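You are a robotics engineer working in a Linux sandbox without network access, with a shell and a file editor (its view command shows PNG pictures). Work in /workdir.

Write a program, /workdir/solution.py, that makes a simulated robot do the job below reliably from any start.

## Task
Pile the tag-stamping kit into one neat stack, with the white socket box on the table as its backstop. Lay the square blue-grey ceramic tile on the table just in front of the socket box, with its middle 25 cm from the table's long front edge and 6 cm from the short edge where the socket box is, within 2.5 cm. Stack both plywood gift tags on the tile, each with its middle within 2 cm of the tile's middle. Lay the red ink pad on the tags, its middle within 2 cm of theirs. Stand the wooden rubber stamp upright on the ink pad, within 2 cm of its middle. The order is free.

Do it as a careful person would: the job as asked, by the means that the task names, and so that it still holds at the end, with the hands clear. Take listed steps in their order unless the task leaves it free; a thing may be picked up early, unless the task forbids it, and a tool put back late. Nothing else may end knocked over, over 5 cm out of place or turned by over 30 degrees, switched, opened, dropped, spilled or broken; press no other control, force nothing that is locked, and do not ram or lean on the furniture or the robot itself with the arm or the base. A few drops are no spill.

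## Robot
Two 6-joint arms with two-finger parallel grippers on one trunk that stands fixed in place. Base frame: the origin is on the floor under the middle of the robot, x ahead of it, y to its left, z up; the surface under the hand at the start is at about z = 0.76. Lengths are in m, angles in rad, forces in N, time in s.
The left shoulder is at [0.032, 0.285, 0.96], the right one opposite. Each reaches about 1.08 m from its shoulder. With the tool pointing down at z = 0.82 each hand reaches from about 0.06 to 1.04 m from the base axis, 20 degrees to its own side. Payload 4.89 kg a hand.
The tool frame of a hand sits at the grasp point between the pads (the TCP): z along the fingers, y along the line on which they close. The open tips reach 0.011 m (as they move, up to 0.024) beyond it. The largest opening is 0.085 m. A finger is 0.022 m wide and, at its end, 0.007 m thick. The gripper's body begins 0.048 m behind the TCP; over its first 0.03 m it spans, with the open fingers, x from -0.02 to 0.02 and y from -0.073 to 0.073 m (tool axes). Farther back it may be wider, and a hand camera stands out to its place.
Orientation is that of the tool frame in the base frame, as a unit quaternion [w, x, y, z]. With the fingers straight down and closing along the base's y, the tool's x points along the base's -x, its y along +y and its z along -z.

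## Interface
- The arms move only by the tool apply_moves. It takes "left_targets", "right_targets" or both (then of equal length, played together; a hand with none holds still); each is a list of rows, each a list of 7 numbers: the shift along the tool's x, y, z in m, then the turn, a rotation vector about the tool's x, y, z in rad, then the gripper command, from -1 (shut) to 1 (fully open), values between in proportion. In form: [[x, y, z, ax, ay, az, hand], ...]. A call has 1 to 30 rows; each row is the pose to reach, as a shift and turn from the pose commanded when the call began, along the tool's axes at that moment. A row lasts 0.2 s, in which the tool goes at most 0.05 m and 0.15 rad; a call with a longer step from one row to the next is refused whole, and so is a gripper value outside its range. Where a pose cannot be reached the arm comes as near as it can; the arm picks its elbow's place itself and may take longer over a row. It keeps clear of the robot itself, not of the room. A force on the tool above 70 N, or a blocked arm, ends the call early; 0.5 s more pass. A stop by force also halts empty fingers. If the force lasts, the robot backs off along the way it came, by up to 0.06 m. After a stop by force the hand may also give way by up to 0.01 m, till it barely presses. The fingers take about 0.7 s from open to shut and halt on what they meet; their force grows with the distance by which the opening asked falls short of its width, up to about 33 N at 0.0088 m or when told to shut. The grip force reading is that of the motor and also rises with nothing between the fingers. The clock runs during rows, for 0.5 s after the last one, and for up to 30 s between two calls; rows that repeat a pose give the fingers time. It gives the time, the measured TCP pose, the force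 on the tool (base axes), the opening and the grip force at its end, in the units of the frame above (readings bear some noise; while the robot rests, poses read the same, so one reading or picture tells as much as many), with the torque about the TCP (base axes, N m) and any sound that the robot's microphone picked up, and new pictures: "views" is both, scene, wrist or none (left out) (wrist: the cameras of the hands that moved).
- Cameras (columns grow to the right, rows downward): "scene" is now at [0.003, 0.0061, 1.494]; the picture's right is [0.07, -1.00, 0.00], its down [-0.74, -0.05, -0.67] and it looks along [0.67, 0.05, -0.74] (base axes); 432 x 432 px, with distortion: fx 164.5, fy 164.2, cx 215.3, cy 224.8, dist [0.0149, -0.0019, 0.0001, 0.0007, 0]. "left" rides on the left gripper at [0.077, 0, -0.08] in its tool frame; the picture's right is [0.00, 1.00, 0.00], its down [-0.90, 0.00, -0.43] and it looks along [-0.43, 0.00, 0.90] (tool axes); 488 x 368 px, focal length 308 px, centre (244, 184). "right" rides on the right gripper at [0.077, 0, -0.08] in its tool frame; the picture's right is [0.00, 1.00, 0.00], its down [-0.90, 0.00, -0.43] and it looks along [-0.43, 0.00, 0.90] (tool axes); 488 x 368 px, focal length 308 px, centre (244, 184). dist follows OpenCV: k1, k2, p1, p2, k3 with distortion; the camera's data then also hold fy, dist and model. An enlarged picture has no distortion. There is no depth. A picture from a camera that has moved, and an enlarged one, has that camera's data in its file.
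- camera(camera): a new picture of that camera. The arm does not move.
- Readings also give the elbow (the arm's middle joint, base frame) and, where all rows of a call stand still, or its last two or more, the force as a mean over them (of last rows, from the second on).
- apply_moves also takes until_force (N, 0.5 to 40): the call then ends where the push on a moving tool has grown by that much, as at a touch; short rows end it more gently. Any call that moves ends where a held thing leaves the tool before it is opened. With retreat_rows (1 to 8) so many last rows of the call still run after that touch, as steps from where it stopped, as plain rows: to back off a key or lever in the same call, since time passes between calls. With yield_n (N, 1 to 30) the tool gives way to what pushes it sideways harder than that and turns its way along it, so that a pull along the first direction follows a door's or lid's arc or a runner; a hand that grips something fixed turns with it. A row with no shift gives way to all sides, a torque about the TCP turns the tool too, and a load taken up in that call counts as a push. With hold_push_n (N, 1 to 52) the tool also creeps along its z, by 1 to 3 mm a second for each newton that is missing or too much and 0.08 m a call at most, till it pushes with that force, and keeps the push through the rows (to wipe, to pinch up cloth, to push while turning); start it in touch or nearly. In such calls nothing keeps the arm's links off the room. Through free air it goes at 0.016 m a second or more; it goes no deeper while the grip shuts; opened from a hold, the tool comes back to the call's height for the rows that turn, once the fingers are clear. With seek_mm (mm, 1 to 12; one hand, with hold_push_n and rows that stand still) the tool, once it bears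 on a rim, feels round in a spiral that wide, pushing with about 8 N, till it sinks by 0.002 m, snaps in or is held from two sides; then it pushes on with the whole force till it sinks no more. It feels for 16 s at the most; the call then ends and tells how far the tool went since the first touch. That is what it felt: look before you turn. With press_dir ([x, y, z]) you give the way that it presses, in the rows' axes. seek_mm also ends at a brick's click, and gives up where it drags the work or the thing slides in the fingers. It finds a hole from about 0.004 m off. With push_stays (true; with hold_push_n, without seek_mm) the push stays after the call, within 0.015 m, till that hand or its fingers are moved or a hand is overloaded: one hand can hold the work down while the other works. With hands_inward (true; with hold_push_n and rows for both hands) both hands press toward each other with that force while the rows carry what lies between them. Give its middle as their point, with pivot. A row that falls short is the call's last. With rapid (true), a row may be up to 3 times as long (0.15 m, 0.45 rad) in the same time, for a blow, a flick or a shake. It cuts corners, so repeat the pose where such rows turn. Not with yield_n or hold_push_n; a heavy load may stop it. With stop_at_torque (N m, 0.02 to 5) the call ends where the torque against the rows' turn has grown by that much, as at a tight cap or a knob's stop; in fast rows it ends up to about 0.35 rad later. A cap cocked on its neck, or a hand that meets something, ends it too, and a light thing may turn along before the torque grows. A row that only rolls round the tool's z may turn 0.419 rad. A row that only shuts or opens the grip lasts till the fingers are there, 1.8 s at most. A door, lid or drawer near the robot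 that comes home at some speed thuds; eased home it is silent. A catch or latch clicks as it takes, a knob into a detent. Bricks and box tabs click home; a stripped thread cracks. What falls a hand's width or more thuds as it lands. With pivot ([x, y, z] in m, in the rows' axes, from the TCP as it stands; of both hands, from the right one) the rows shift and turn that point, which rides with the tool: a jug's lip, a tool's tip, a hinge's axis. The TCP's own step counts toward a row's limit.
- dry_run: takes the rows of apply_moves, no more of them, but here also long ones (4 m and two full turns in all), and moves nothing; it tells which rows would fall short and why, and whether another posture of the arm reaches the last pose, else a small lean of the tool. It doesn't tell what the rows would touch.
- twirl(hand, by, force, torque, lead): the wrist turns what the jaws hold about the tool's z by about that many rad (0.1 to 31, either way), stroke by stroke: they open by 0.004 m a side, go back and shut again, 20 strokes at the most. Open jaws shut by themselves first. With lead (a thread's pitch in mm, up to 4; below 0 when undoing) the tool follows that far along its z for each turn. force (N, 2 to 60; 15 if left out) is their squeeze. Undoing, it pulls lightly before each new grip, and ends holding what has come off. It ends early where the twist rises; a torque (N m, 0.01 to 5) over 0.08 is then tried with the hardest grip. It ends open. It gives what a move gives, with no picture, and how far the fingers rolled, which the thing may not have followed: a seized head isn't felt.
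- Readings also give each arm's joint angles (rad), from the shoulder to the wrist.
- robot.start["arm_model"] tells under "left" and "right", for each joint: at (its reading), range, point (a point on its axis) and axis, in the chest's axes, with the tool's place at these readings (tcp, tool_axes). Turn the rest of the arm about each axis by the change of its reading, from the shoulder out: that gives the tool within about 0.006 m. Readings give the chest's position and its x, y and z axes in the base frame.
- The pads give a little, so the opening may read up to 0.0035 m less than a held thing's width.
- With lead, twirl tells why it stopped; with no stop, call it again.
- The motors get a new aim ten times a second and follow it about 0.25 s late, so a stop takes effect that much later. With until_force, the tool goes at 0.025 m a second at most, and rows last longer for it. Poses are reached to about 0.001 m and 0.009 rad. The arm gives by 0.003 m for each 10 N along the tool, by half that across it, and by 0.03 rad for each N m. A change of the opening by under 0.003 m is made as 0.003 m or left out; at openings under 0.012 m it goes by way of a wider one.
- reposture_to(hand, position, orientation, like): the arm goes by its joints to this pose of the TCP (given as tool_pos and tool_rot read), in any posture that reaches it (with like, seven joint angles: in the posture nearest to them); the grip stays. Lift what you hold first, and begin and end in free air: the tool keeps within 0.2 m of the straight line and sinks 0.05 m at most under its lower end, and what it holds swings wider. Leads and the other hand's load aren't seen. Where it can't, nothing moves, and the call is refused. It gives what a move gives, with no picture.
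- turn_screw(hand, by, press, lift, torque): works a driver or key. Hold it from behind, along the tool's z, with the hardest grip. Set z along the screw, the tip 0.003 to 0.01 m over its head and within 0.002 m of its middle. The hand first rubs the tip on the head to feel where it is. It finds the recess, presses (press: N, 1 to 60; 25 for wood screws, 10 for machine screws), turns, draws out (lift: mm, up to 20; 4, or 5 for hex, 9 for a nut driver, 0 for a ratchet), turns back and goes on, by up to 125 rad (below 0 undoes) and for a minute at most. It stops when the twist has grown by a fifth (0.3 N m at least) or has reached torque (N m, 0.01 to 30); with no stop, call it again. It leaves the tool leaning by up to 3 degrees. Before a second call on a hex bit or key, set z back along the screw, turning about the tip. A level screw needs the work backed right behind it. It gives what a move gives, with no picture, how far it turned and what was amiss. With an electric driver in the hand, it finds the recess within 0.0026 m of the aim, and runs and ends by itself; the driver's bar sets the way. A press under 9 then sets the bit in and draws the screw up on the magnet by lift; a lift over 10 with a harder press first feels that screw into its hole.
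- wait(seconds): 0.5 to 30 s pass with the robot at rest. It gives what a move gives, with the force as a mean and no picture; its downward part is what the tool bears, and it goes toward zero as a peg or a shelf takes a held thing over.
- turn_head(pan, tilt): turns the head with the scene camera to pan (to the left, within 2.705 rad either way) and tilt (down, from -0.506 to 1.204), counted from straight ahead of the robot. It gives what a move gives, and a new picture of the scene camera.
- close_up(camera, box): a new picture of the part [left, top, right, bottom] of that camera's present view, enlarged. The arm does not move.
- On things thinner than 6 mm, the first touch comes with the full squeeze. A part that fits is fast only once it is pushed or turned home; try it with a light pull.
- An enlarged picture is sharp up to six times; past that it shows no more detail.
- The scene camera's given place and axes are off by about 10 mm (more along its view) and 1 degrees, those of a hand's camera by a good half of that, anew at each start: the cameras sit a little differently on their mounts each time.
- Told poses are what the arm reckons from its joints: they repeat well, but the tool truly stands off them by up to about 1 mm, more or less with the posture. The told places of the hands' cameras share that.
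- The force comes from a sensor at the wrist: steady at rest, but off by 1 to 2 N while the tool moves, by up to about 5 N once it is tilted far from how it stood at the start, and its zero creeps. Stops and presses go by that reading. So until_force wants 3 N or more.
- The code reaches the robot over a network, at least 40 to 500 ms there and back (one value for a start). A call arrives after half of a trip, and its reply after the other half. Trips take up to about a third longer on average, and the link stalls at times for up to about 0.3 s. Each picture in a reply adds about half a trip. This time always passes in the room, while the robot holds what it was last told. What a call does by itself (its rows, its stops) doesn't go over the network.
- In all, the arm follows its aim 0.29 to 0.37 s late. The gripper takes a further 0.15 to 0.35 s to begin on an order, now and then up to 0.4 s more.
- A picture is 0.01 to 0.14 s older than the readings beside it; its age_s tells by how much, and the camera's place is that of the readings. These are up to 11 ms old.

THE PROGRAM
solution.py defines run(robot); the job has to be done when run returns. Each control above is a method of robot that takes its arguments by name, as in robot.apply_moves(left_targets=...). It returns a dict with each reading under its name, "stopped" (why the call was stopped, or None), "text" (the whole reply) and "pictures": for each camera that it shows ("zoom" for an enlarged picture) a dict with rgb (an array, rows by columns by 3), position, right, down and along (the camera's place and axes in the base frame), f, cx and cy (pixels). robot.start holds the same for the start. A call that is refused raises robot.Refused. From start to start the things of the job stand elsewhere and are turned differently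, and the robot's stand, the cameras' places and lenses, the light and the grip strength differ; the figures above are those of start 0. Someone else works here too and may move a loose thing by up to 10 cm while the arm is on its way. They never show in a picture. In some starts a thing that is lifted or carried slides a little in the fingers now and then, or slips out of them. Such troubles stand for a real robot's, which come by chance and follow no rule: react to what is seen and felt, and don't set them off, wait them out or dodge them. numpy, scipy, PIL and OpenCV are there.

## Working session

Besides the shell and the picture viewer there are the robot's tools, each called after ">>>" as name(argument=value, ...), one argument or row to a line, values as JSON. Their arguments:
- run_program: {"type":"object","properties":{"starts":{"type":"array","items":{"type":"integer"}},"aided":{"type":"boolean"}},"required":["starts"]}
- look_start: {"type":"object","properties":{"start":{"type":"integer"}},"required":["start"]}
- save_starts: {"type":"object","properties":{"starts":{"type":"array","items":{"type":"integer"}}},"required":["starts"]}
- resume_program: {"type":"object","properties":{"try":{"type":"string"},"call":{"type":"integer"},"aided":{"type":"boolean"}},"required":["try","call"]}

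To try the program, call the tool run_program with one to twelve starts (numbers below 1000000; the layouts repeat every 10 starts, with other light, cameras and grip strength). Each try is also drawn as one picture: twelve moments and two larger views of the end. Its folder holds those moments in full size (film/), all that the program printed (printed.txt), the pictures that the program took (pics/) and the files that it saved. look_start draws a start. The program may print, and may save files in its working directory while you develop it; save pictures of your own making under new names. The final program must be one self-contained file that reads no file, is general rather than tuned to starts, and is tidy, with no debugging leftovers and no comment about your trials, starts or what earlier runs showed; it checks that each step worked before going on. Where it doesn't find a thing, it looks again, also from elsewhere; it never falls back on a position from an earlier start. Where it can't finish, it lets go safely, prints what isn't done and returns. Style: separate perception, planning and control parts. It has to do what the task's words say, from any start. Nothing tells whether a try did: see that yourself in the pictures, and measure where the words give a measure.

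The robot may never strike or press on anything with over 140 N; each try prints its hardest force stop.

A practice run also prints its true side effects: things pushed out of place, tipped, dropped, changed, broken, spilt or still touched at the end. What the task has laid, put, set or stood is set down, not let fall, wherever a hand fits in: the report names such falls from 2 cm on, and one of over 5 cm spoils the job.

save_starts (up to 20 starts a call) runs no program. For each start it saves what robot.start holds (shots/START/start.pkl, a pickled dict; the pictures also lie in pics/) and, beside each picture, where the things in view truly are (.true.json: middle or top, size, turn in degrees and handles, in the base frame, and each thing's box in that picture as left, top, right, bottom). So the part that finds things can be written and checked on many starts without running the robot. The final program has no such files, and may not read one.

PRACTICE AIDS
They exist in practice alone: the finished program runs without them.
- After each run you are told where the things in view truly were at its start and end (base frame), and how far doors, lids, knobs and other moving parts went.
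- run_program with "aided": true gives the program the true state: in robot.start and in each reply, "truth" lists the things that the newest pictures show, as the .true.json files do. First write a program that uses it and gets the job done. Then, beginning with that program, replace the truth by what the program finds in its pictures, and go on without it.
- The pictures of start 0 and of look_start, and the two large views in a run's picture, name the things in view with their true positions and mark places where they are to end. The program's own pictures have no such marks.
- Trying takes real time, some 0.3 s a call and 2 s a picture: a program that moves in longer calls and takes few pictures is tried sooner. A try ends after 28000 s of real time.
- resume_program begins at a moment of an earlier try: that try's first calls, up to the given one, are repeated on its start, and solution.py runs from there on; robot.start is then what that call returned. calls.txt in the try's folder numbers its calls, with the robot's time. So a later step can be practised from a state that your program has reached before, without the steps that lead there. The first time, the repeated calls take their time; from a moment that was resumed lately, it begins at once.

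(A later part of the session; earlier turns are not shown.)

```bash
cd /workdir; ls; wc -l src/*; cat dev/build.py; cat src/a_common.py src/b_vision.py
```

```text
dev
mont.py
pics
runs
shots
solution.py
src
start0
tru.py
viz
  275 src/a_common.py
  359 src/b_vision.py
  236 src/c_scene.py
  176 src/d_room.py
  514 src/e_plan.py
  162 src/f_control.py
  240 src/g_job.py
 1962 total
import glob,sys
def source(): return ''.join(open(f).read() for f in sorted(glob.glob('/workdir/src/*.py')))
def module():
    import types
    open('/tmp/sol_mod.py','w').write(source())
    import importlib.util
    spec=importlib.util.spec_from_file_location('sol_mod','/tmp/sol_mod.py');m=importlib.util.module_from_spec(spec);sys.modules['sol_mod']=m;spec.loader.exec_module(m);return m
if __name__=='__main__':
    s=source().rstrip()+'\n'
    for extra in sys.argv[1:]: s+='\n\n'+open(f'/workdir/dev/{extra}.py').read()
    open('/workdir/solution.py','w').write(s)
"""Pile the tag-stamping kit into one stack in front of the socket box.

Perception keeps a model of the table, the kit and the clutter.  Planning
picks the next move from that model.  Control carries moves out by touch.
The job looks, plans and acts in turn until the model shows the whole stack.

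A thing's pose is a 4 x 4 matrix with its origin in the middle of its foot.
A tool pose is [x, y, z, heading, lean]: the fingers close across the
heading, and a positive lean tips them forward along it.
"""
import itertools
from dataclasses import dataclass, replace
from functools import lru_cache, partial

import cv2
import numpy as np
from scipy import ndimage
from scipy.optimize import least_squares, linprog
from scipy.spatial.transform import Rotation

# ======================================================================
# Shared geometry: the task, the kit and the robot
# ======================================================================

GOAL = np.array([0.06, 0.25])  # from the short edge and from the front edge
WORK_AREA = np.array([0.80, 0.50])  # the part of the table that is mapped
NOMINAL_TABLE_HEIGHT = 0.76
UP = np.array([0.0, 0.0, 1.0])


def wrap(angle, period=2 * np.pi):
    return (angle + period / 2) % period - period / 2


def direction(angle):
    return np.array([np.cos(angle), np.sin(angle), 0.0])


def bearing(vector):
    return float(np.arctan2(vector[1], vector[0]))


def rigid(position=(0, 0, 0), turn=(0, 0, 0)):
    """The transform with this shift and rotation vector."""
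    pose = np.eye(4)
    pose[:3, :3] = cv2.Rodrigues(np.array(turn, float))[0]
    pose[:3, 3] = position
    return pose


def turn_between(first, second):
    """The rotation vector that takes one unit vector to another."""
    angle = np.arccos(np.clip(np.dot(first, second), -1, 1))
    return np.cross(first, second) / np.sinc(angle / np.pi)


def transform(pose, points):
    return points @ pose[:3, :3].T + pose[:3, 3]


def moved(pose, shift=(0, 0, 0), yaw=0.0):
    """The pose shifted, and turned about the vertical through its origin."""
    result = rigid(turn=yaw * UP) @ pose
    result[:3, 3] = pose[:3, 3] + shift
    return result


def prism(polygon, bottom, top):
    return np.array([(x, y, z) for z in (bottom, top) for x, y in polygon])


def slab(length, width, bottom, top):
    signs = np.array([(1, 1), (1, -1), (-1, -1), (-1, 1)])
    return prism(signs * (length / 2, width / 2), bottom, top)


def lathed(*rings):
    """The vertices of a round body with these (radius, height) rings."""
    angles = np.linspace(0, 2 * np.pi, 16, endpoint=False)
    return np.array([radius * direction(angle) + height * UP
                     for radius, height in rings for angle in angles])


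@dataclass(frozen=True, eq=False)
class Kind:
    name: str
    size: tuple  # length, width, height
    colour: str  # the colour map in which it shows
    shown: tuple  # the convex parts that have this colour
    solid: tuple  # the convex parts that take up room
    period: float  # the turn after which it can be gripped the same way
    tip_rise: float  # how far above its foot the fingertips hold it
    max_lean: float
    max_offset: float  # of the grip from its middle
    max_skew: float = 0.0  # of the grip from square
    best_lean: float = 0.0
    ups: tuple = ((0, 0, 1),)  # its directions that point up in the ways it can rest


TILE_BODY = slab(0.075, 0.075, 0, 0.006)
TAG_BODY = prism([(0.045, 0.025), (0.045, -0.025), (-0.033, -0.025),
                  (-0.045, -0.013), (-0.045, 0.013), (-0.033, 0.025)], 0, 0.003)
PAD_FELT = slab(0.077, 0.046, 0.012, 0.014)
KNOB_WIDTH, KNOB_HEIGHT = 0.025, 0.053
STAMP_HANDLE = (lathed((0.0065, 0.017), (0.006, 0.041)),
                lathed((0.006, 0.040), (KNOB_WIDTH / 2, KNOB_HEIGHT), (0.0105, 0.064)))

TILE = Kind("tile", (0.075, 0.075, 0.006), "blue", (TILE_BODY,), (TILE_BODY,),
            np.pi / 2, 0.001, np.radians(30), 0.02)
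TAG = Kind("gift tag", (0.09, 0.05, 0.003), "wood", (TAG_BODY,), (TAG_BODY,),
           np.pi, 0.0, np.radians(30), 0.02, best_lean=np.radians(10))
PAD = Kind("ink pad", (0.09, 0.06, 0.015), "red", (PAD_FELT,),
           (slab(0.09, 0.06, 0, 0.015),), np.pi, 0.0025, np.radians(50), 0.03, np.radians(20))
STAMP = Kind("stamp", (0.05, 0.026, 0.065), "wood",
             (slab(0.05, 0.026, 0.005, 0.0175),) + STAMP_HANDLE,
             (slab(0.05, 0.026, 0, 0.0175),) + STAMP_HANDLE,
             np.pi, 0.003, np.radians(50), 0.01,
             ups=((0, 0, 1), (0, 1, 0), (0.96, 0, -0.28), (0, -1, 0), (-0.96, 0, -0.28)))
LAYERS = (TILE, TAG, TAG, PAD, STAMP)


@dataclass(eq=False)
class Thing:
    kind: Kind
    pose: np.ndarray
    lost: bool = False  # its pose is only where it was last known to be

    @property
    def vertices(self):
        return transform(self.pose, np.vstack(self.kind.solid))

    @property
    def middle(self):
        return transform(self.pose, self.kind.size[2] / 2 * UP)

    @property
    def yaw(self):
        return bearing(self.pose[:, 0])

    @property
    def tilt(self):
        return float(np.arccos(np.clip(self.pose[2, 2], -1, 1)))

    @property
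    def upright(self):
        return self.tilt < np.pi / 4

    @property
    def normal(self):
        """The direction that would point up if it settled."""
        ups = self.kind.ups @ self.pose[:3, :3].T
        return ups[np.argmax(ups[:, 2])]

    @property
    def bottom(self):
        return self.vertices[:, 2].min()

    @property
    def top(self):
        return self.vertices[:, 2].max()

    @property
    def footprint(self):
        """Its outline from above, in millimetres."""
        return cv2.convexHull(1000 * self.vertices[:, :2].astype(np.float32))

    def faces(self, places):
        """The heights of its lower and of its upper face over these places."""
        normal = self.normal
        depths = self.vertices @ normal
        return ([[depths.min()], [depths.max()]] - places @ normal[:2]) / normal[2]

    def distance(self, other):
        return float(np.linalg.norm((self.middle - other.middle)[:2]))

    def overlap(self, other):
        """The share of its footprint that it has in common with another, and that part."""
        area, polygon = cv2.intersectConvexConvex(self.footprint, other.footprint)
        if area <= 0:
            return 0.0, np.zeros((0, 2))
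        return area / cv2.contourArea(self.footprint), polygon.reshape(-1, 2) / 1000

    def lies_on(self, other):
        share, places = self.overlap(other)
        return share > 0.02 and np.mean(self.faces(places)[0] - other.faces(places)[0]) > 0.001

    def laid_on(self, slope, height):
        """The thing on a plane of this slope that has this height under its middle."""
        normal = np.r_[-np.array(slope), 1.0] / np.hypot(np.hypot(*slope), 1)
        turn = turn_between(self.normal, normal)
        laid = replace(self, pose=rigid(self.middle, turn) @ rigid(-self.middle) @ self.pose)
        rise = height - laid.faces(laid.middle[None, :2])[0, 0]
        return replace(laid, pose=moved(laid.pose, rise * UP))


@dataclass
class Table:
    """The table top, from the corner of the front edge and the short edge."""
    corner: np.ndarray
    along: np.ndarray
    inward: np.ndarray

    @property
    def height(self):
        return self.corner[2]

    @property
    def axes(self):
        return np.array([self.along, self.inward, UP])

    def point(self, along, inward, height=0.0):
        return self.corner + np.array([along, inward, height]) @ self.axes

    def coordinates(self, points):
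        return (points - self.corner) @ self.axes.T

    def holds(self, points, border=0.0):
        flat = self.coordinates(points)[..., :2]
        return np.all((flat > border) & (flat < WORK_AREA - border), axis=-1)


MAX_OPENING = 0.085
FINGER_WIDTH = 0.022
CAMERA_IN_TOOL = np.array([0.077, 0.0, -0.08])


def tip_reach(opening):
    """How far the fingertips stand beyond the TCP at this opening."""
    return float(np.interp(opening, [0.025, 0.035, 0.05, 0.06, 0.075, 0.085],
                           [0.024, 0.023, 0.0209, 0.0189, 0.0145, 0.011]))


def tip_depth(opening, lean):
    """How far the fingertips' lowest edge lies under the TCP."""
    return tip_reach(opening) * np.cos(lean) + FINGER_WIDTH / 2 * np.abs(np.sin(lean))


def hand_boxes(opening):
    """The hand as (low corner, high corner) boxes in the tool frame."""
    half, tip = opening / 2, tip_reach(opening)
    finger = [((-0.011, half, tip - 0.038), (0.011, half + 0.007, tip)),
              ((-0.011, half, tip - 0.045), (0.011, half + 0.014, tip - 0.004)),
              ((-0.02, half, -0.06), (0.02, half + 0.032, tip - 0.04))]
    mirrored = [((x0, -y1, z0), (x1, -y0, z1)) for (x0, y0, z0), (x1, y1, z1) in finger]
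    body = [((-0.02, -0.073, -0.1), (0.02, 0.073, -0.048)),
            ((-0.04, -0.04, -0.2), (0.04, 0.04, -0.07)),
            ((-0.058, -0.02, -0.125), (-0.03, 0.02, -0.068)),
            ((0.052, -0.024, -0.128), (0.113, 0.024, -0.066))]
    return finger + mirrored + body


def hand_parts(tool, opening):
    """The corners of each of the hand's boxes in the base frame; the fingers' six come first."""
    return [transform(tool, np.array(list(itertools.product(*zip(*box)))))
            for box in hand_boxes(opening)]


def tool_axes(poses):
    """The rotation matrix of one tool pose, or of each of several."""
    heading, lean = poses[..., 3], poses[..., 4]
    ch, sh, cl, sl = np.cos(heading), np.sin(heading), np.cos(lean), np.sin(lean)
    rows = [[-ch * cl, -sh, ch * sl], [-sh * cl, ch, sh * sl], [-sl, 0 * sl, -cl]]
    return np.moveaxis(np.array(rows), (0, 1), (-2, -1))


def tool_matrix(pose):
    matrix = rigid(pose[:3])
    matrix[:3, :3] = tool_axes(pose)
    return matrix


def shifted(pose, shift):
    return pose + np.r_[shift, 0, 0]


# ======================================================================
# Perception: what one picture shows
# ======================================================================

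GOOD_LIKENESS = 0.5
PARTLY, MOSTLY = 0.3, 0.6  # shares of an outline that are in sight


def ramp(values, low, high):
    return np.clip((values - low) / (high - low), 0, 1).astype(np.float32)


def sample(image, pixels, outside=0.0):
    """Image values at an N x M array of pixel positions."""
    return cv2.remap(image.astype(np.float32, copy=False), pixels.astype(np.float32), None,
                     cv2.INTER_LINEAR, borderValue=outside)


def widen(mask, pixels):
    disc = cv2.getStructuringElement(cv2.MORPH_ELLIPSE, (2 * pixels + 1,) * 2)
    return cv2.dilate(mask.astype(np.uint8), disc) > 0


@dataclass(eq=False)
class Camera:
    mount: np.ndarray  # the true camera frame in the told one
    cast: np.ndarray = None  # the table's colour ratios in this camera


class View:
    """A picture with its geometry, and its colours relative to the table's.

    The colours are log(red / green), log(blue / green) and log(green).
    robot_parts are the vertices of the robot's convex parts that may be in sight.
    """

    def __init__(self, picture, camera, table=None, robot_parts=()):
        self.camera = camera
        self.told = rigid(picture["position"])
        self.told[:3, :3] = np.array([picture[axis] for axis in ("right", "down", "along")]).T
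        self.focal = picture["f"]
        self.centre = np.array([picture["cx"], picture["cy"]]) - 0.5
        rgb = cv2.GaussianBlur(picture["rgb"].astype(np.float32), (0, 0), 0.7)
        self.shape = rgb.shape[:2]
        self.robot = widen(self._filled(self.hulls(np.eye(4), robot_parts)), 3)
        self.on_table = np.ones(self.shape, bool)
        if table:
            pixels = np.dstack(np.meshgrid(*map(np.arange, self.shape[::-1])))
            self.on_table = table.holds(self.onto_plane(pixels, table.height))
        red, green, blue = cv2.split(np.log(rgb + 4))
        colours = np.dstack([red - green, blue - green, green])
        colours -= self._table_colour(colours, remember=table is not None)
        self._make_maps(*cv2.split(colours), saturated=rgb.max(axis=2) > 245)

    def _filled(self, hulls):
        mask = np.zeros(self.shape, np.uint8)
        for hull in hulls:
            cv2.fillConvexPoly(mask, np.round(hull).astype(np.int32), 1)
        return mask > 0

    def _table_colour(self, colours, remember):
        chosen = colours[self.on_table & ~self.robot]
        if len(chosen) < 2000:
            chosen = colours[~self.robot]
        if self.camera.cast is None:
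            colour = np.median(chosen, axis=0)
            self.camera.cast = colour[:2] if remember else None
            return colour
        alike = np.abs(chosen[:, :2] - self.camera.cast).max(axis=1) < 0.06
        if alike.sum() < 2000:
            return np.r_[self.camera.cast, np.percentile(chosen[:, 2], 75)].astype(np.float32)
        return np.median(chosen[alike], axis=0)

    def _make_maps(self, red, blue, light, saturated):
        wood = ramp(-blue, 0.03, 0.19) * ramp(blue, -0.75, -0.6) * ramp(red, -0.12, -0.06)
        orange = ramp(red - 0.1 * light, 0.11, 0.16)
        self.maps = {
            "blue": ramp(-red, 0.0, 0.11) * ramp(red, -0.3, -0.22)
            * ramp(-np.abs(blue - 0.01), -0.14, -0.08) * ramp(light, -0.9, -0.6),
            "wood": wood * ramp(light, -1.9, -1.5),
            "red": ramp(red, 0.08, 0.45) * ramp(blue, -0.22, -0.12),
            "rim": ramp(-blue, 0.0, 0.35),
            "off table": ramp(-blue, 0.0, 0.12),
            "table": 1.5 * np.minimum(np.exp(light + blue), 1.15),
        }
        self.cues = {TILE: self.maps["blue"], TAG: self.maps["wood"] * (1 - orange),
                     PAD: self.maps["red"], STAMP: self.maps["wood"] * orange}
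        dark = light < -0.9
        covered = dark | (self.maps["wood"] > 0.7) | (self.maps["red"] > 0.5)
        self.blind = {TILE: self.robot | covered | saturated | (light > 0.3),
                      TAG: self.robot | dark, PAD: self.robot, STAMP: self.robot}
        self.foreign = (light < -0.55) | (np.hypot(red, blue) > 0.22)

    @property
    def pose(self):
        return self.told @ self.camera.mount

    def project(self, points):
        pose = self.pose
        local = (points - pose[:3, 3]) @ pose[:3, :3]
        return self.focal * local[..., :2] / np.maximum(local[..., 2:], 0.01) + self.centre

    def onto_plane(self, pixels, height):
        pose = self.pose
        rays = (pixels - self.centre) / self.focal @ pose[:3, :2].T + pose[:3, 2]
        return pose[:3, 3] + rays * (height - pose[2, 3]) / np.minimum(rays[..., 2:], -0.01)

    def scale(self, point):
        """Pixels per metre at this point."""
        pose = self.pose
        return self.focal / max((point - pose[:3, 3]) @ pose[:3, 2], 0.05)

    def hulls(self, pose, parts):
        return [cv2.convexHull(self.project(transform(pose, part)).astype(np.float32))
                for part in parts]

    def silhouette(self, things, solid=True):
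        return self._filled(hull for thing in things for hull in self.hulls(
            thing.pose, thing.kind.solid if solid else thing.kind.shown))


@dataclass
class Edges:
    """Points of a model's outline, and the pixels at which they show."""
    view: View
    points: np.ndarray
    normals: np.ndarray
    pixels: np.ndarray
    visible: float  # the share of the outline that nothing hides
    found: float  # the share of that at which an edge shows

    def errors(self, pose):
        shown = self.view.project(transform(pose, self.points))
        return np.sum((shown - self.pixels) * self.normals, axis=1)


def outline(view, thing):
    """Points on a thing's outline (in its own frame) and their outward normals."""
    hulls = view.hulls(thing.pose, thing.kind.shown)
    points, normals = [], []
    for index, part in enumerate(thing.kind.shown):
        shown = view.project(transform(thing.pose, part))
        ring = cv2.convexHull(shown.astype(np.float32), returnPoints=False).ravel()
        others = hulls[:index] + hulls[index + 1:]
        for first, second in zip(ring, np.roll(ring, -1)):
            run = shown[second] - shown[first]
            count = max(1, round(np.linalg.norm(part[second] - part[first]) / 0.004))
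            for share in (np.arange(count) + 0.5) / count:
                pixel = tuple(shown[first] + share * run)
                if all(cv2.pointPolygonTest(hull, pixel, False) < 0 for hull in others):
                    points.append(part[first] + share * (part[second] - part[first]))
                    normals.append((run[1], -run[0]))
    normals = np.array(normals)
    return np.array(points), normals / (np.linalg.norm(normals, axis=1, keepdims=True) + 1e-9)


def find_edges(view, pose, points, normals, colour, blind, reach):
    """Search along each normal, within reach pixels, for where a colour ends."""
    expected = view.project(transform(pose, points))
    steps = np.arange(-np.ceil(reach) - 2, np.ceil(reach) + 2.1, 0.5)
    probes = expected[:, None] + steps[:, None] * normals[:, None]
    profile, hidden = sample(colour, probes), sample(blind, probes, 1.0) > 0.2
    hidden = ndimage.maximum_filter1d(hidden, 9, axis=1)[:, 4:-4]
    drop = np.where(hidden, 0, profile[:, :-8] - profile[:, 8:])
    steps = steps[4:-4]
    best = np.argmax(drop * (1 - 0.4 * np.abs(steps) / steps[-1]), axis=1)
    peak = drop[np.arange(len(best)), best]
    near = np.abs(steps - steps[best, None]) <= 2.5
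    weights = np.maximum(drop - 0.6 * peak[:, None], 0) * near + 1e-9
    offsets = weights @ steps / weights.sum(axis=1)
    good, clear = peak > 0.35, ~hidden[:, len(steps) // 2]
    pixels = expected + offsets[:, None] * normals
    return Edges(view, points[good], normals[good], pixels[good],
                 clear.mean(), (good & clear).sum() / max(clear.sum(), 1))


def thing_edges(view, thing, blind, reach):
    return find_edges(view, thing.pose, *outline(view, thing),
                      view.maps[thing.kind.colour], blind, reach)


def align(view, thing, blind, vary, spread):
    """The thing with its outline fitted to the picture.

    vary(pose, change) applies the free parameters; spread is how far each
    may be expected to be off.
    """
    scale, start = view.scale(thing.middle), thing.pose
    change = np.zeros(len(spread))
    for reach in (0.007, 0.004, 0.002, 0.0015):
        edges = thing_edges(view, thing, blind, max(reach * scale, 2))
        if len(edges.points) < 8:
            break
        change = least_squares(
            lambda x: np.r_[edges.errors(vary(start, x)), x / spread], change,
            x_scale=spread, loss="cauchy", f_scale=max(0.3 * reach * scale, 0.7), max_nfev=15).x
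        thing = replace(thing, pose=vary(start, change))
    return thing


def align_resting(view, thing, blind):
    return align(view, thing, blind, lambda pose, x: moved(pose, (x[0], x[1], 0), x[2]),
                 np.array([0.01, 0.01, 0.2]))


def likeness(view, thing, blind, in_sight=PARTLY):
    """How well the picture bears a thing out: 0 to 1, or None if too little is in sight."""
    scale = view.scale(thing.middle)
    edges = thing_edges(view, thing, blind, max(0.0012 * scale, 1))
    inside = view.silhouette([thing], solid=False) & ~blind
    if edges.visible < in_sight or inside.sum() < 30:
        return None
    return edges.found * float(np.mean(view.maps[thing.kind.colour][inside] > 0.4))


def resting_poses(kind, height):
    """The ways in which a thing of this kind may rest on a level surface."""
    poses = []
    for index, up in enumerate(kind.ups[:3]):
        thing = Thing(kind, rigid(turn=turn_between(up, UP))).laid_on((0, 0), height)
        centred = moved(thing.pose, thing.middle * (-1, -1, 0))
        period = 2 * np.pi if kind is TAG or index else kind.period
        step = np.radians(15 if index else 10)
        poses += [rigid(turn=yaw * UP) @ centred for yaw in np.arange(0, period - 0.01, step)]
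    return poses


def match_blob(view, kind, blob, blind, height):
    """The resting pose whose silhouette best covers a blob of the kind's colour."""
    rows, columns = np.nonzero(blob)
    level = height + kind.size[2] / 2
    anchor = view.onto_plane(np.array([columns.mean(), rows.mean()]), level)
    zoom = min(1.0, 600 / view.scale(anchor))
    pad = int(0.075 * view.scale(anchor) * zoom) + 4
    corner = np.array([columns.min(), rows.min()]) * zoom - pad - 3
    size = (np.array([np.ptp(columns), np.ptp(rows)]) * zoom).astype(int) + 2 * pad + 7
    evidence = np.where(blind, 0, 2 * view.cues[kind] - 1).astype(np.float32)
    evidence = cv2.warpAffine(evidence, np.c_[np.eye(2) * zoom, -corner], tuple(map(int, size)))
    best = (0.0, None)
    for pose in resting_poses(kind, height):
        pose = moved(pose, (anchor[0], anchor[1], 0))
        stencil = np.zeros((2 * pad + 1, 2 * pad + 1), np.uint8)
        for hull in view.hulls(pose, kind.shown):
            hull = (hull - view.project(anchor)) * zoom + pad
            cv2.fillConvexPoly(stencil, np.round(hull * 8).astype(np.int32), 1, shift=3)
        stencil = (stencil - 1.5 * (widen(stencil, 2) > stencil)).astype(np.float32)
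        _, score, _, place = cv2.minMaxLoc(cv2.matchTemplate(evidence, stencil, cv2.TM_CCORR))
        score /= np.abs(stencil).sum() + 1
        if score > best[0]:
            shift = view.onto_plane((corner + place + pad) / zoom, level) - anchor
            best = (score, Thing(kind, moved(pose, shift)))
    return best[1] if best[0] > 0.15 else None


def detect(view, kind, table, blind, in_sight=PARTLY):
    """The things of one kind in a picture, as (likeness, thing), best first."""
    found = []
    for _ in range(LAYERS.count(kind)):
        cue = ((view.cues[kind] > 0.5) & ~blind).astype(np.uint8)
        cue = cv2.morphologyEx(cue, cv2.MORPH_OPEN, np.ones((3, 3), np.uint8))
        count, labels, stats, centres = cv2.connectedComponentsWithStats(cue)
        options = []
        for label in 1 + np.argsort(-stats[1:count, cv2.CC_STAT_AREA]):
            place = view.onto_plane(centres[label], table.height + kind.size[2] / 2)
            area = stats[label, cv2.CC_STAT_AREA] / view.scale(place) ** 2
            share = area / (kind.size[0] * kind.size[1])
            if not (0.08 < share < 5 and table.holds(place)) or len(options) > 3:
                continue
            thing = match_blob(view, kind, labels == label, blind, table.height)
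            if thing is None or not table.holds(thing.middle):
                continue
            variants = [replace(thing, pose=moved(thing.pose, yaw=turn))
                        for turn in ((0, np.pi) if kind is TAG else (0,))]
            fits = [align_resting(view, align_resting(view, v, blind), blind) for v in variants]
            options.append(max(((likeness(view, fit, blind, in_sight) or 0, fit) for fit in fits),
                               key=lambda option: option[0]))
        best = max(options, key=lambda option: option[0], default=(0, None))
        if best[0] < GOOD_LIKENESS:
            break
        found.append(best)
        blind = blind | widen(view.silhouette([best[1]]), 1)
    return found


def find_table(view, panorama, height):
    """The table corner within reach, from the two edges that meet there.

    The front edge is the one whose wooden rim runs on in the panorama.
    """
    cell, count, side = 0.006, 400, 100
    grid = (np.dstack(np.meshgrid(np.arange(count), np.arange(count))) - count / 2) * cell
    best = (0.0, None)
    for yaw in np.radians(np.arange(0, 360, 1.5)):
        first, second = direction(yaw), direction(yaw + np.pi / 2)
        points = (0.8, 0, height) + grid @ np.array([first, second])
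        off = sample(view.maps["off table"], view.project(points), np.nan)
        steps = [np.nan_to_num(np.roll(off, 2, axis) - np.roll(off, -1, axis)) for axis in (0, 1)]
        runs = [cv2.blur(steps[0], (side, 1), anchor=(0, 0)),
                cv2.blur(steps[1], (1, side), anchor=(0, 0))]
        inside = cv2.blur(np.nan_to_num(off), (side, side), anchor=(0, 0))
        score = np.sqrt(np.maximum(runs[0], 0) * np.maximum(runs[1], 0)) - inside
        score[np.linalg.norm(points[..., :2], axis=2) > 1.1] = 0
        row, column = np.unravel_index(np.argmax(score), score.shape)
        if score[row, column] > best[0]:
            best = (score[row, column], points[row, column], first, second)
    if best[0] < 0.25:
        return None

    def far_rim(table):
        strip = np.dstack(np.meshgrid(np.arange(0.85, 1.3, 0.01), np.arange(-0.08, 0.05, 0.005)))
        pixels = panorama.project(table.corner + strip @ table.axes[:2])
        return sample(panorama.maps["rim"], pixels).max(axis=0).mean()

    _, corner, first, second = best
    return max(Table(corner, first, second), Table(corner, second, first), key=far_rim)


def table_edges(view, table, reach):
    """Where the table's top ends, relative to the corner."""
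    points, normals = [], []
    for run, inward, length in ((table.along, table.inward, 0.8), (table.inward, table.along, 0.3)):
        line = np.arange(0.01, length, 0.01)[:, None] * run
        here, ahead, inside = (view.project(table.corner + line + 0.001 * step)
                               for step in (0, run, inward))
        across = (ahead - here)[:, ::-1] * (1, -1)
        across *= np.sign(np.sum(across * (here - inside), axis=1, keepdims=True))
        points += list(line)
        normals += list(across / (np.linalg.norm(across, axis=1, keepdims=True) + 1e-9))
    return find_edges(view, rigid(table.corner), np.array(points), np.array(normals),
                      view.maps["table"], view.robot, reach * view.scale(table.point(*GOAL)))


def find_in_hand(view, thing, tool):
    """Where a held thing now is, after any slide or turn in the fingers."""
    blind = view.blind[thing.kind] if thing.kind is not TILE else view.robot
    pivot = tool @ rigid((0, 0, 0.015))
    back = np.linalg.inv(pivot)

    def vary(pose, x):
        return pivot @ rigid(x[:3], x[3:]) @ back @ pose

    def contrast(change):
        guess = replace(thing, pose=vary(thing.pose, change))
        points, normals = outline(view, guess)
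        probes = view.project(transform(guess.pose, points))[:, None] + normals[:, None] * [[-7], [7]]
        inner, outer = sample(view.maps[thing.kind.colour], probes).T
        seen = sample(blind, probes, 1.0).max(axis=1) < 0.5
        return np.sum((inner - outer)[seen]) / (seen.sum() + 10) - np.abs(change) @ [2, 2, 4, 0, 0.1, 0.1]

    change = np.zeros(6)
    choices = {0: np.arange(-0.03, 0.031, 0.003), 2: np.arange(0, 0.016, 0.003),
               4: np.arange(-0.5, 0.51, 0.1), 5: np.arange(-0.35, 0.36, 0.07)}
    for axis, values in list(choices.items()) * 2:
        change = max((np.where(np.arange(6) == axis, value, change) for value in values), key=contrast)
    guess = replace(thing, pose=vary(thing.pose, change))
    fit = align(view, guess, blind, vary, np.array([0.01, 0.002, 0.002, 0.01, 0.05, 0.05]))
    return fit if (likeness(view, fit, blind) or 0) > 0.35 else None
```

```bash
cd /workdir; cat src/c_scene.py
```

```text
# ======================================================================
# Perception: the model of the scene
# ======================================================================

VOXEL = 0.004
VOXEL_LEVELS = 18
CLOSE_VIEW = 1000  # pixels per metre from which one view measures better than the survey
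MAX_DISPLACEMENT = 0.16  # by which a thing may have been moved between two looks


def adjust(table, sightings, rims):
    """Fit camera mounts, things and table to the edges seen in all views.

    Cameras and things are changed in place; the new table is returned.
    """
    cameras = list({id(e.view.camera): e.view.camera for e in rims + [e for _, e in sightings]}.values())
    things = list({id(thing): thing for thing, _ in sightings}.values())
    poses = [thing.pose for thing in things]
    mounts = [np.r_[c.mount[:3, 3], cv2.Rodrigues(c.mount[:3, :3])[0].ravel()] for c in cameras]
    spread = np.r_[np.tile([0.007] * 3 + [0.014] * 3, len(cameras)),
                   np.tile([0.05, 0.05, 0.5], len(things) + 1), 0.003]
    split = 6 * len(cameras)

    def apply(x):
        for camera, mount in zip(cameras, x[:split].reshape(-1, 6)):
            camera.mount = rigid(mount[:3], mount[3:])
        *changes, top = x[split:-1].reshape(-1, 3)
        rise = x[-1]
        for thing, pose, change in zip(things, poses, changes):
            thing.pose = moved(pose, (change[0], change[1], rise), change[2])
        return rigid(table.corner + (top[0], top[1], rise), top[2] * UP)

    def errors(x):
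        top = apply(x)
        return np.concatenate([edges.errors(thing.pose) for thing, edges in sightings]
                              + [edges.errors(top) for edges in rims] + [x / spread])

    start = np.r_[np.concatenate(mounts), np.zeros(len(spread) - split)]
    top = apply(least_squares(errors, start, x_scale=spread, loss="soft_l1", f_scale=0.6,
                              max_nfev=25).x)
    return Table(top[:3, 3], top[:3, :3] @ table.along, top[:3, :3] @ table.inward)


def without_specks(voxels):
    """The voxels without small clusters that hang in the air."""
    labels, _ = ndimage.label(ndimage.maximum_filter(voxels, 3), np.ones((3, 3, 3)))
    real = np.bincount(labels[voxels], minlength=labels.max() + 1) > 300
    real[labels[..., 0][voxels[..., 0]]] = True
    return voxels & real[labels]


class Scene:
    """What is known of the table, the kit and everything else on the table."""

    def __init__(self, table):
        self.table = table
        self.things = []
        self.clutter = None  # voxels over the work area, by along, inward and height

    # ---- the first survey

    def survey(self, views, overview, panorama):
        """Find the kit in several views, and learn how the cameras really sit."""
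        singles = self._group(views, (TILE, PAD, STAMP), 0.06)
        if singles:
            self.table = adjust(self.table, singles, [])
        self.table = find_table(overview, panorama, self.table.height) or self.table
        sightings = self._group(views, (TILE, TAG, PAD, STAMP), 0.025)
        self.table = adjust(self.table, sightings, self._rims(views, 0.015))
        self.things = list({id(thing): thing for thing, _ in sightings}.values())
        for reach in (0.006, 0.003):
            self.table = adjust(self.table, list(self._sightings(views)), self._rims(views, reach))
        self._carve(views)

    def _sightings(self, views):
        """The known things with their edges, in each view that shows them in their place."""
        for view, thing in itertools.product(views, self.things):
            blind = self._blind(view, thing)
            fit = align_resting(view, thing, blind)
            if (likeness(view, fit, blind) or 0) > GOOD_LIKENESS and fit.distance(thing) < 0.01:
                yield thing, thing_edges(view, fit, blind, 2)

    def _group(self, views, kinds, radius):
        """Detect things in each view; keep those that the views agree on most."""
        sightings = []
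        for kind in kinds:
            groups = []
            for view in views:
                for score, thing in detect(view, kind, self.table, view.blind[kind]):
                    group = min(groups, key=lambda g: g[0][1].distance(thing), default=None)
                    if group is None or group[0][1].distance(thing) > radius:
                        group = []
                        groups.append(group)
                    group.append((score, thing, view))
            groups.sort(key=lambda g: -sum(score for score, _, _ in g))
            for group in groups[:LAYERS.count(kind)]:
                first = max(group, key=lambda entry: entry[0] * entry[2].scale(entry[1].middle))[1]
                for _, thing, view in group:
                    turns = round(wrap(first.yaw - thing.yaw) / kind.period)
                    if thing.upright == first.upright and (thing.upright or turns == 0):
                        thing = replace(thing, pose=moved(thing.pose, yaw=turns * kind.period))
                        sightings.append((first, thing_edges(view, thing, view.blind[kind], 2)))
        return sightings

    def _rims(self, views, reach):
        return [table_edges(view, self.table, reach) for view in views]

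    def _carve(self, views):
        """Mark the room in which some views show clutter and none shows the table."""
        shape = (*np.round(WORK_AREA / VOXEL).astype(int), VOXEL_LEVELS)
        cells = (np.moveaxis(np.indices(shape), 0, -1) + 0.5) * VOXEL
        points = (self.table.corner + cells @ self.table.axes).reshape(shape[0], -1, 3)
        free, taken = ~self.table.holds(points, 2 * VOXEL), np.zeros(points.shape[:2], int)
        for view in views:
            margin = max(1, round(0.003 * view.scale(self.table.point(*GOAL))))
            kit = widen(view.silhouette(self.things), margin)
            foreign = view.foreign & ~kit & ~view.robot
            bare = ~widen(view.foreign | view.robot, margin) & ~view.silhouette(
                [thing for thing in self.things if thing.kind is STAMP])
            pixels = view.project(points)
            free |= sample(bare, pixels) > 0.5
            taken += sample(widen(foreign, margin) & view.on_table, pixels) > 0.5
        for thing in self.things:
            local = transform(np.linalg.inv(thing.pose), points) - thing.kind.size[2] / 2 * UP
            free |= np.all(np.abs(local) < np.array(thing.kind.size) / 2 + 2 * VOXEL, axis=-1)
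        self.clutter = without_specks(((taken >= 2) & ~free).reshape(shape))

    # ---- keeping track

    def missing(self):
        """The kinds of the kit's things whose place is not known."""
        wanted = list(LAYERS)
        for thing in self.things:
            if not thing.lost:
                wanted.remove(thing.kind)
        return wanted

    def supports(self, thing):
        return [other for other in self.things if thing.lies_on(other)]

    def put(self, thing, pose):
        """Note that a thing was let go at this pose, above all that is there."""
        thing.pose = self._rested(replace(thing, pose=pose), self._others(thing)).pose

    def update(self, view):
        """Bring the kit's poses up to date; return the things that the view shows."""
        seen, gone = [], []
        for thing in sorted(self.things, key=lambda t: -t.top):
            if self._buried(thing, gone):
                continue
            blind = self._blind(view, thing, ignoring=gone)
            fit = align_resting(view, thing, blind)
            score = likeness(view, fit, blind)
            if score is not None and score >= GOOD_LIKENESS:
                seen.append(thing)
                telling = view.scale(fit.middle) > CLOSE_VIEW or fit.distance(thing) > 0.006
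                if thing.lost or telling and likeness(view, fit, blind, MOSTLY):
                    thing.pose = fit.pose
                thing.lost = False
            elif score is not None:
                gone.append(thing)
        for kind in (STAMP, PAD, TAG, TILE):
            raised = [t.bottom - self.table.height for t in gone if t.kind is kind]
            for level in [height for height in raised if height > 0.005] + [0.0]:
                self._relocate(view, kind, level, seen, gone)
        for thing in sorted(self.things, key=lambda t: t.middle[2]):
            thing.pose = self._rested(thing, self.supports(thing)).pose
        return seen

    def _relocate(self, view, kind, level, seen, gone):
        """Give what shows in a new place, at about this level, to a thing that has left its own."""
        mine = [t for t in self.things if t.kind is kind]
        candidates = [t for t in mine if t not in seen or any(t.lies_on(twin) for twin in mine)]
        unknown = LAYERS.count(kind) - len(mine)
        if not candidates and not unknown:
            return
        hiding = [t for t in seen
                  if t.kind.colour == kind.colour or LAYERS.index(t.kind) > LAYERS.index(kind)]
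        blind = view.blind[kind] | widen(view.silhouette(hiding), 2)
        needed = unknown or any(t.lost for t in mine)
        floor = replace(self.table, corner=self.table.corner + level * UP)
        for _, found in detect(view, kind, floor, blind, PARTLY if needed else MOSTLY):
            options = [t for t in candidates if t.lost or t.distance(found) < MAX_DISPLACEMENT]
            thing = min(options, default=None, key=lambda t: (
                not (t.lost or t in gone), -round(t.top, 3), t.distance(found)))
            if unknown and not (thing and thing.distance(found) < 0.02):
                thing, unknown = found, unknown - 1
                self.things.append(thing)
            elif thing is None:
                continue
            else:
                candidates.remove(thing)
            lower = [t for t in self._others(thing)
                     if thing.lost or LAYERS.index(t.kind) <= LAYERS.index(kind)]
            rested = self._rested(found, lower)
            shift = view.onto_plane(view.project(found.middle), rested.middle[2]) - rested.middle
            thing.pose = align_resting(view, replace(rested, pose=moved(rested.pose, shift)), blind).pose
            thing.lost = False
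            seen.append(thing)

    def has_changed(self, view):
        """Whether a view shows some of the kit in a new place; the model stays as it is."""
        trial = Scene(self.table)
        trial.things = [replace(thing) for thing in self.things]
        trial.update(view)
        return any(old.distance(new) > 0.01 for old, new in zip(self.things, trial.things))

    def _buried(self, thing, gone):
        return any(other not in gone and other.lies_on(thing) and thing.overlap(other)[0] > 0.8
                   for other in self._others(thing))

    def _others(self, thing):
        return [other for other in self.things if other is not thing and not other.lost]

    def _rested(self, thing, lower):
        """The thing as it settles, with its middle as low as the table and lower things allow."""
        level = thing.laid_on((0, 0), self.table.height)
        places = [level.vertices[:, :2]]
        heights = [np.full(len(places[0]), self.table.height)]
        for other in lower:
            share, common = level.overlap(other)
            if share > 0.05 and other.kind is not STAMP:
                places.append(common)
                heights.append(other.faces(common)[1])
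        offsets = np.vstack(places) - level.middle[:2]
        *slope, height = linprog([0, 0, 1], -np.c_[offsets, np.ones(len(offsets))],
                                 -np.concatenate(heights), bounds=(None, None)).x
        return level.laid_on(slope, height)

    def _blind(self, view, thing, ignoring=()):
        """The pixels that tell nothing of a thing, since something hides it there."""
        higher = [other for other in self._others(thing)
                  if other not in ignoring and other.top > thing.top + 0.001]
        return view.blind[thing.kind] | widen(view.silhouette(higher), 2)
```

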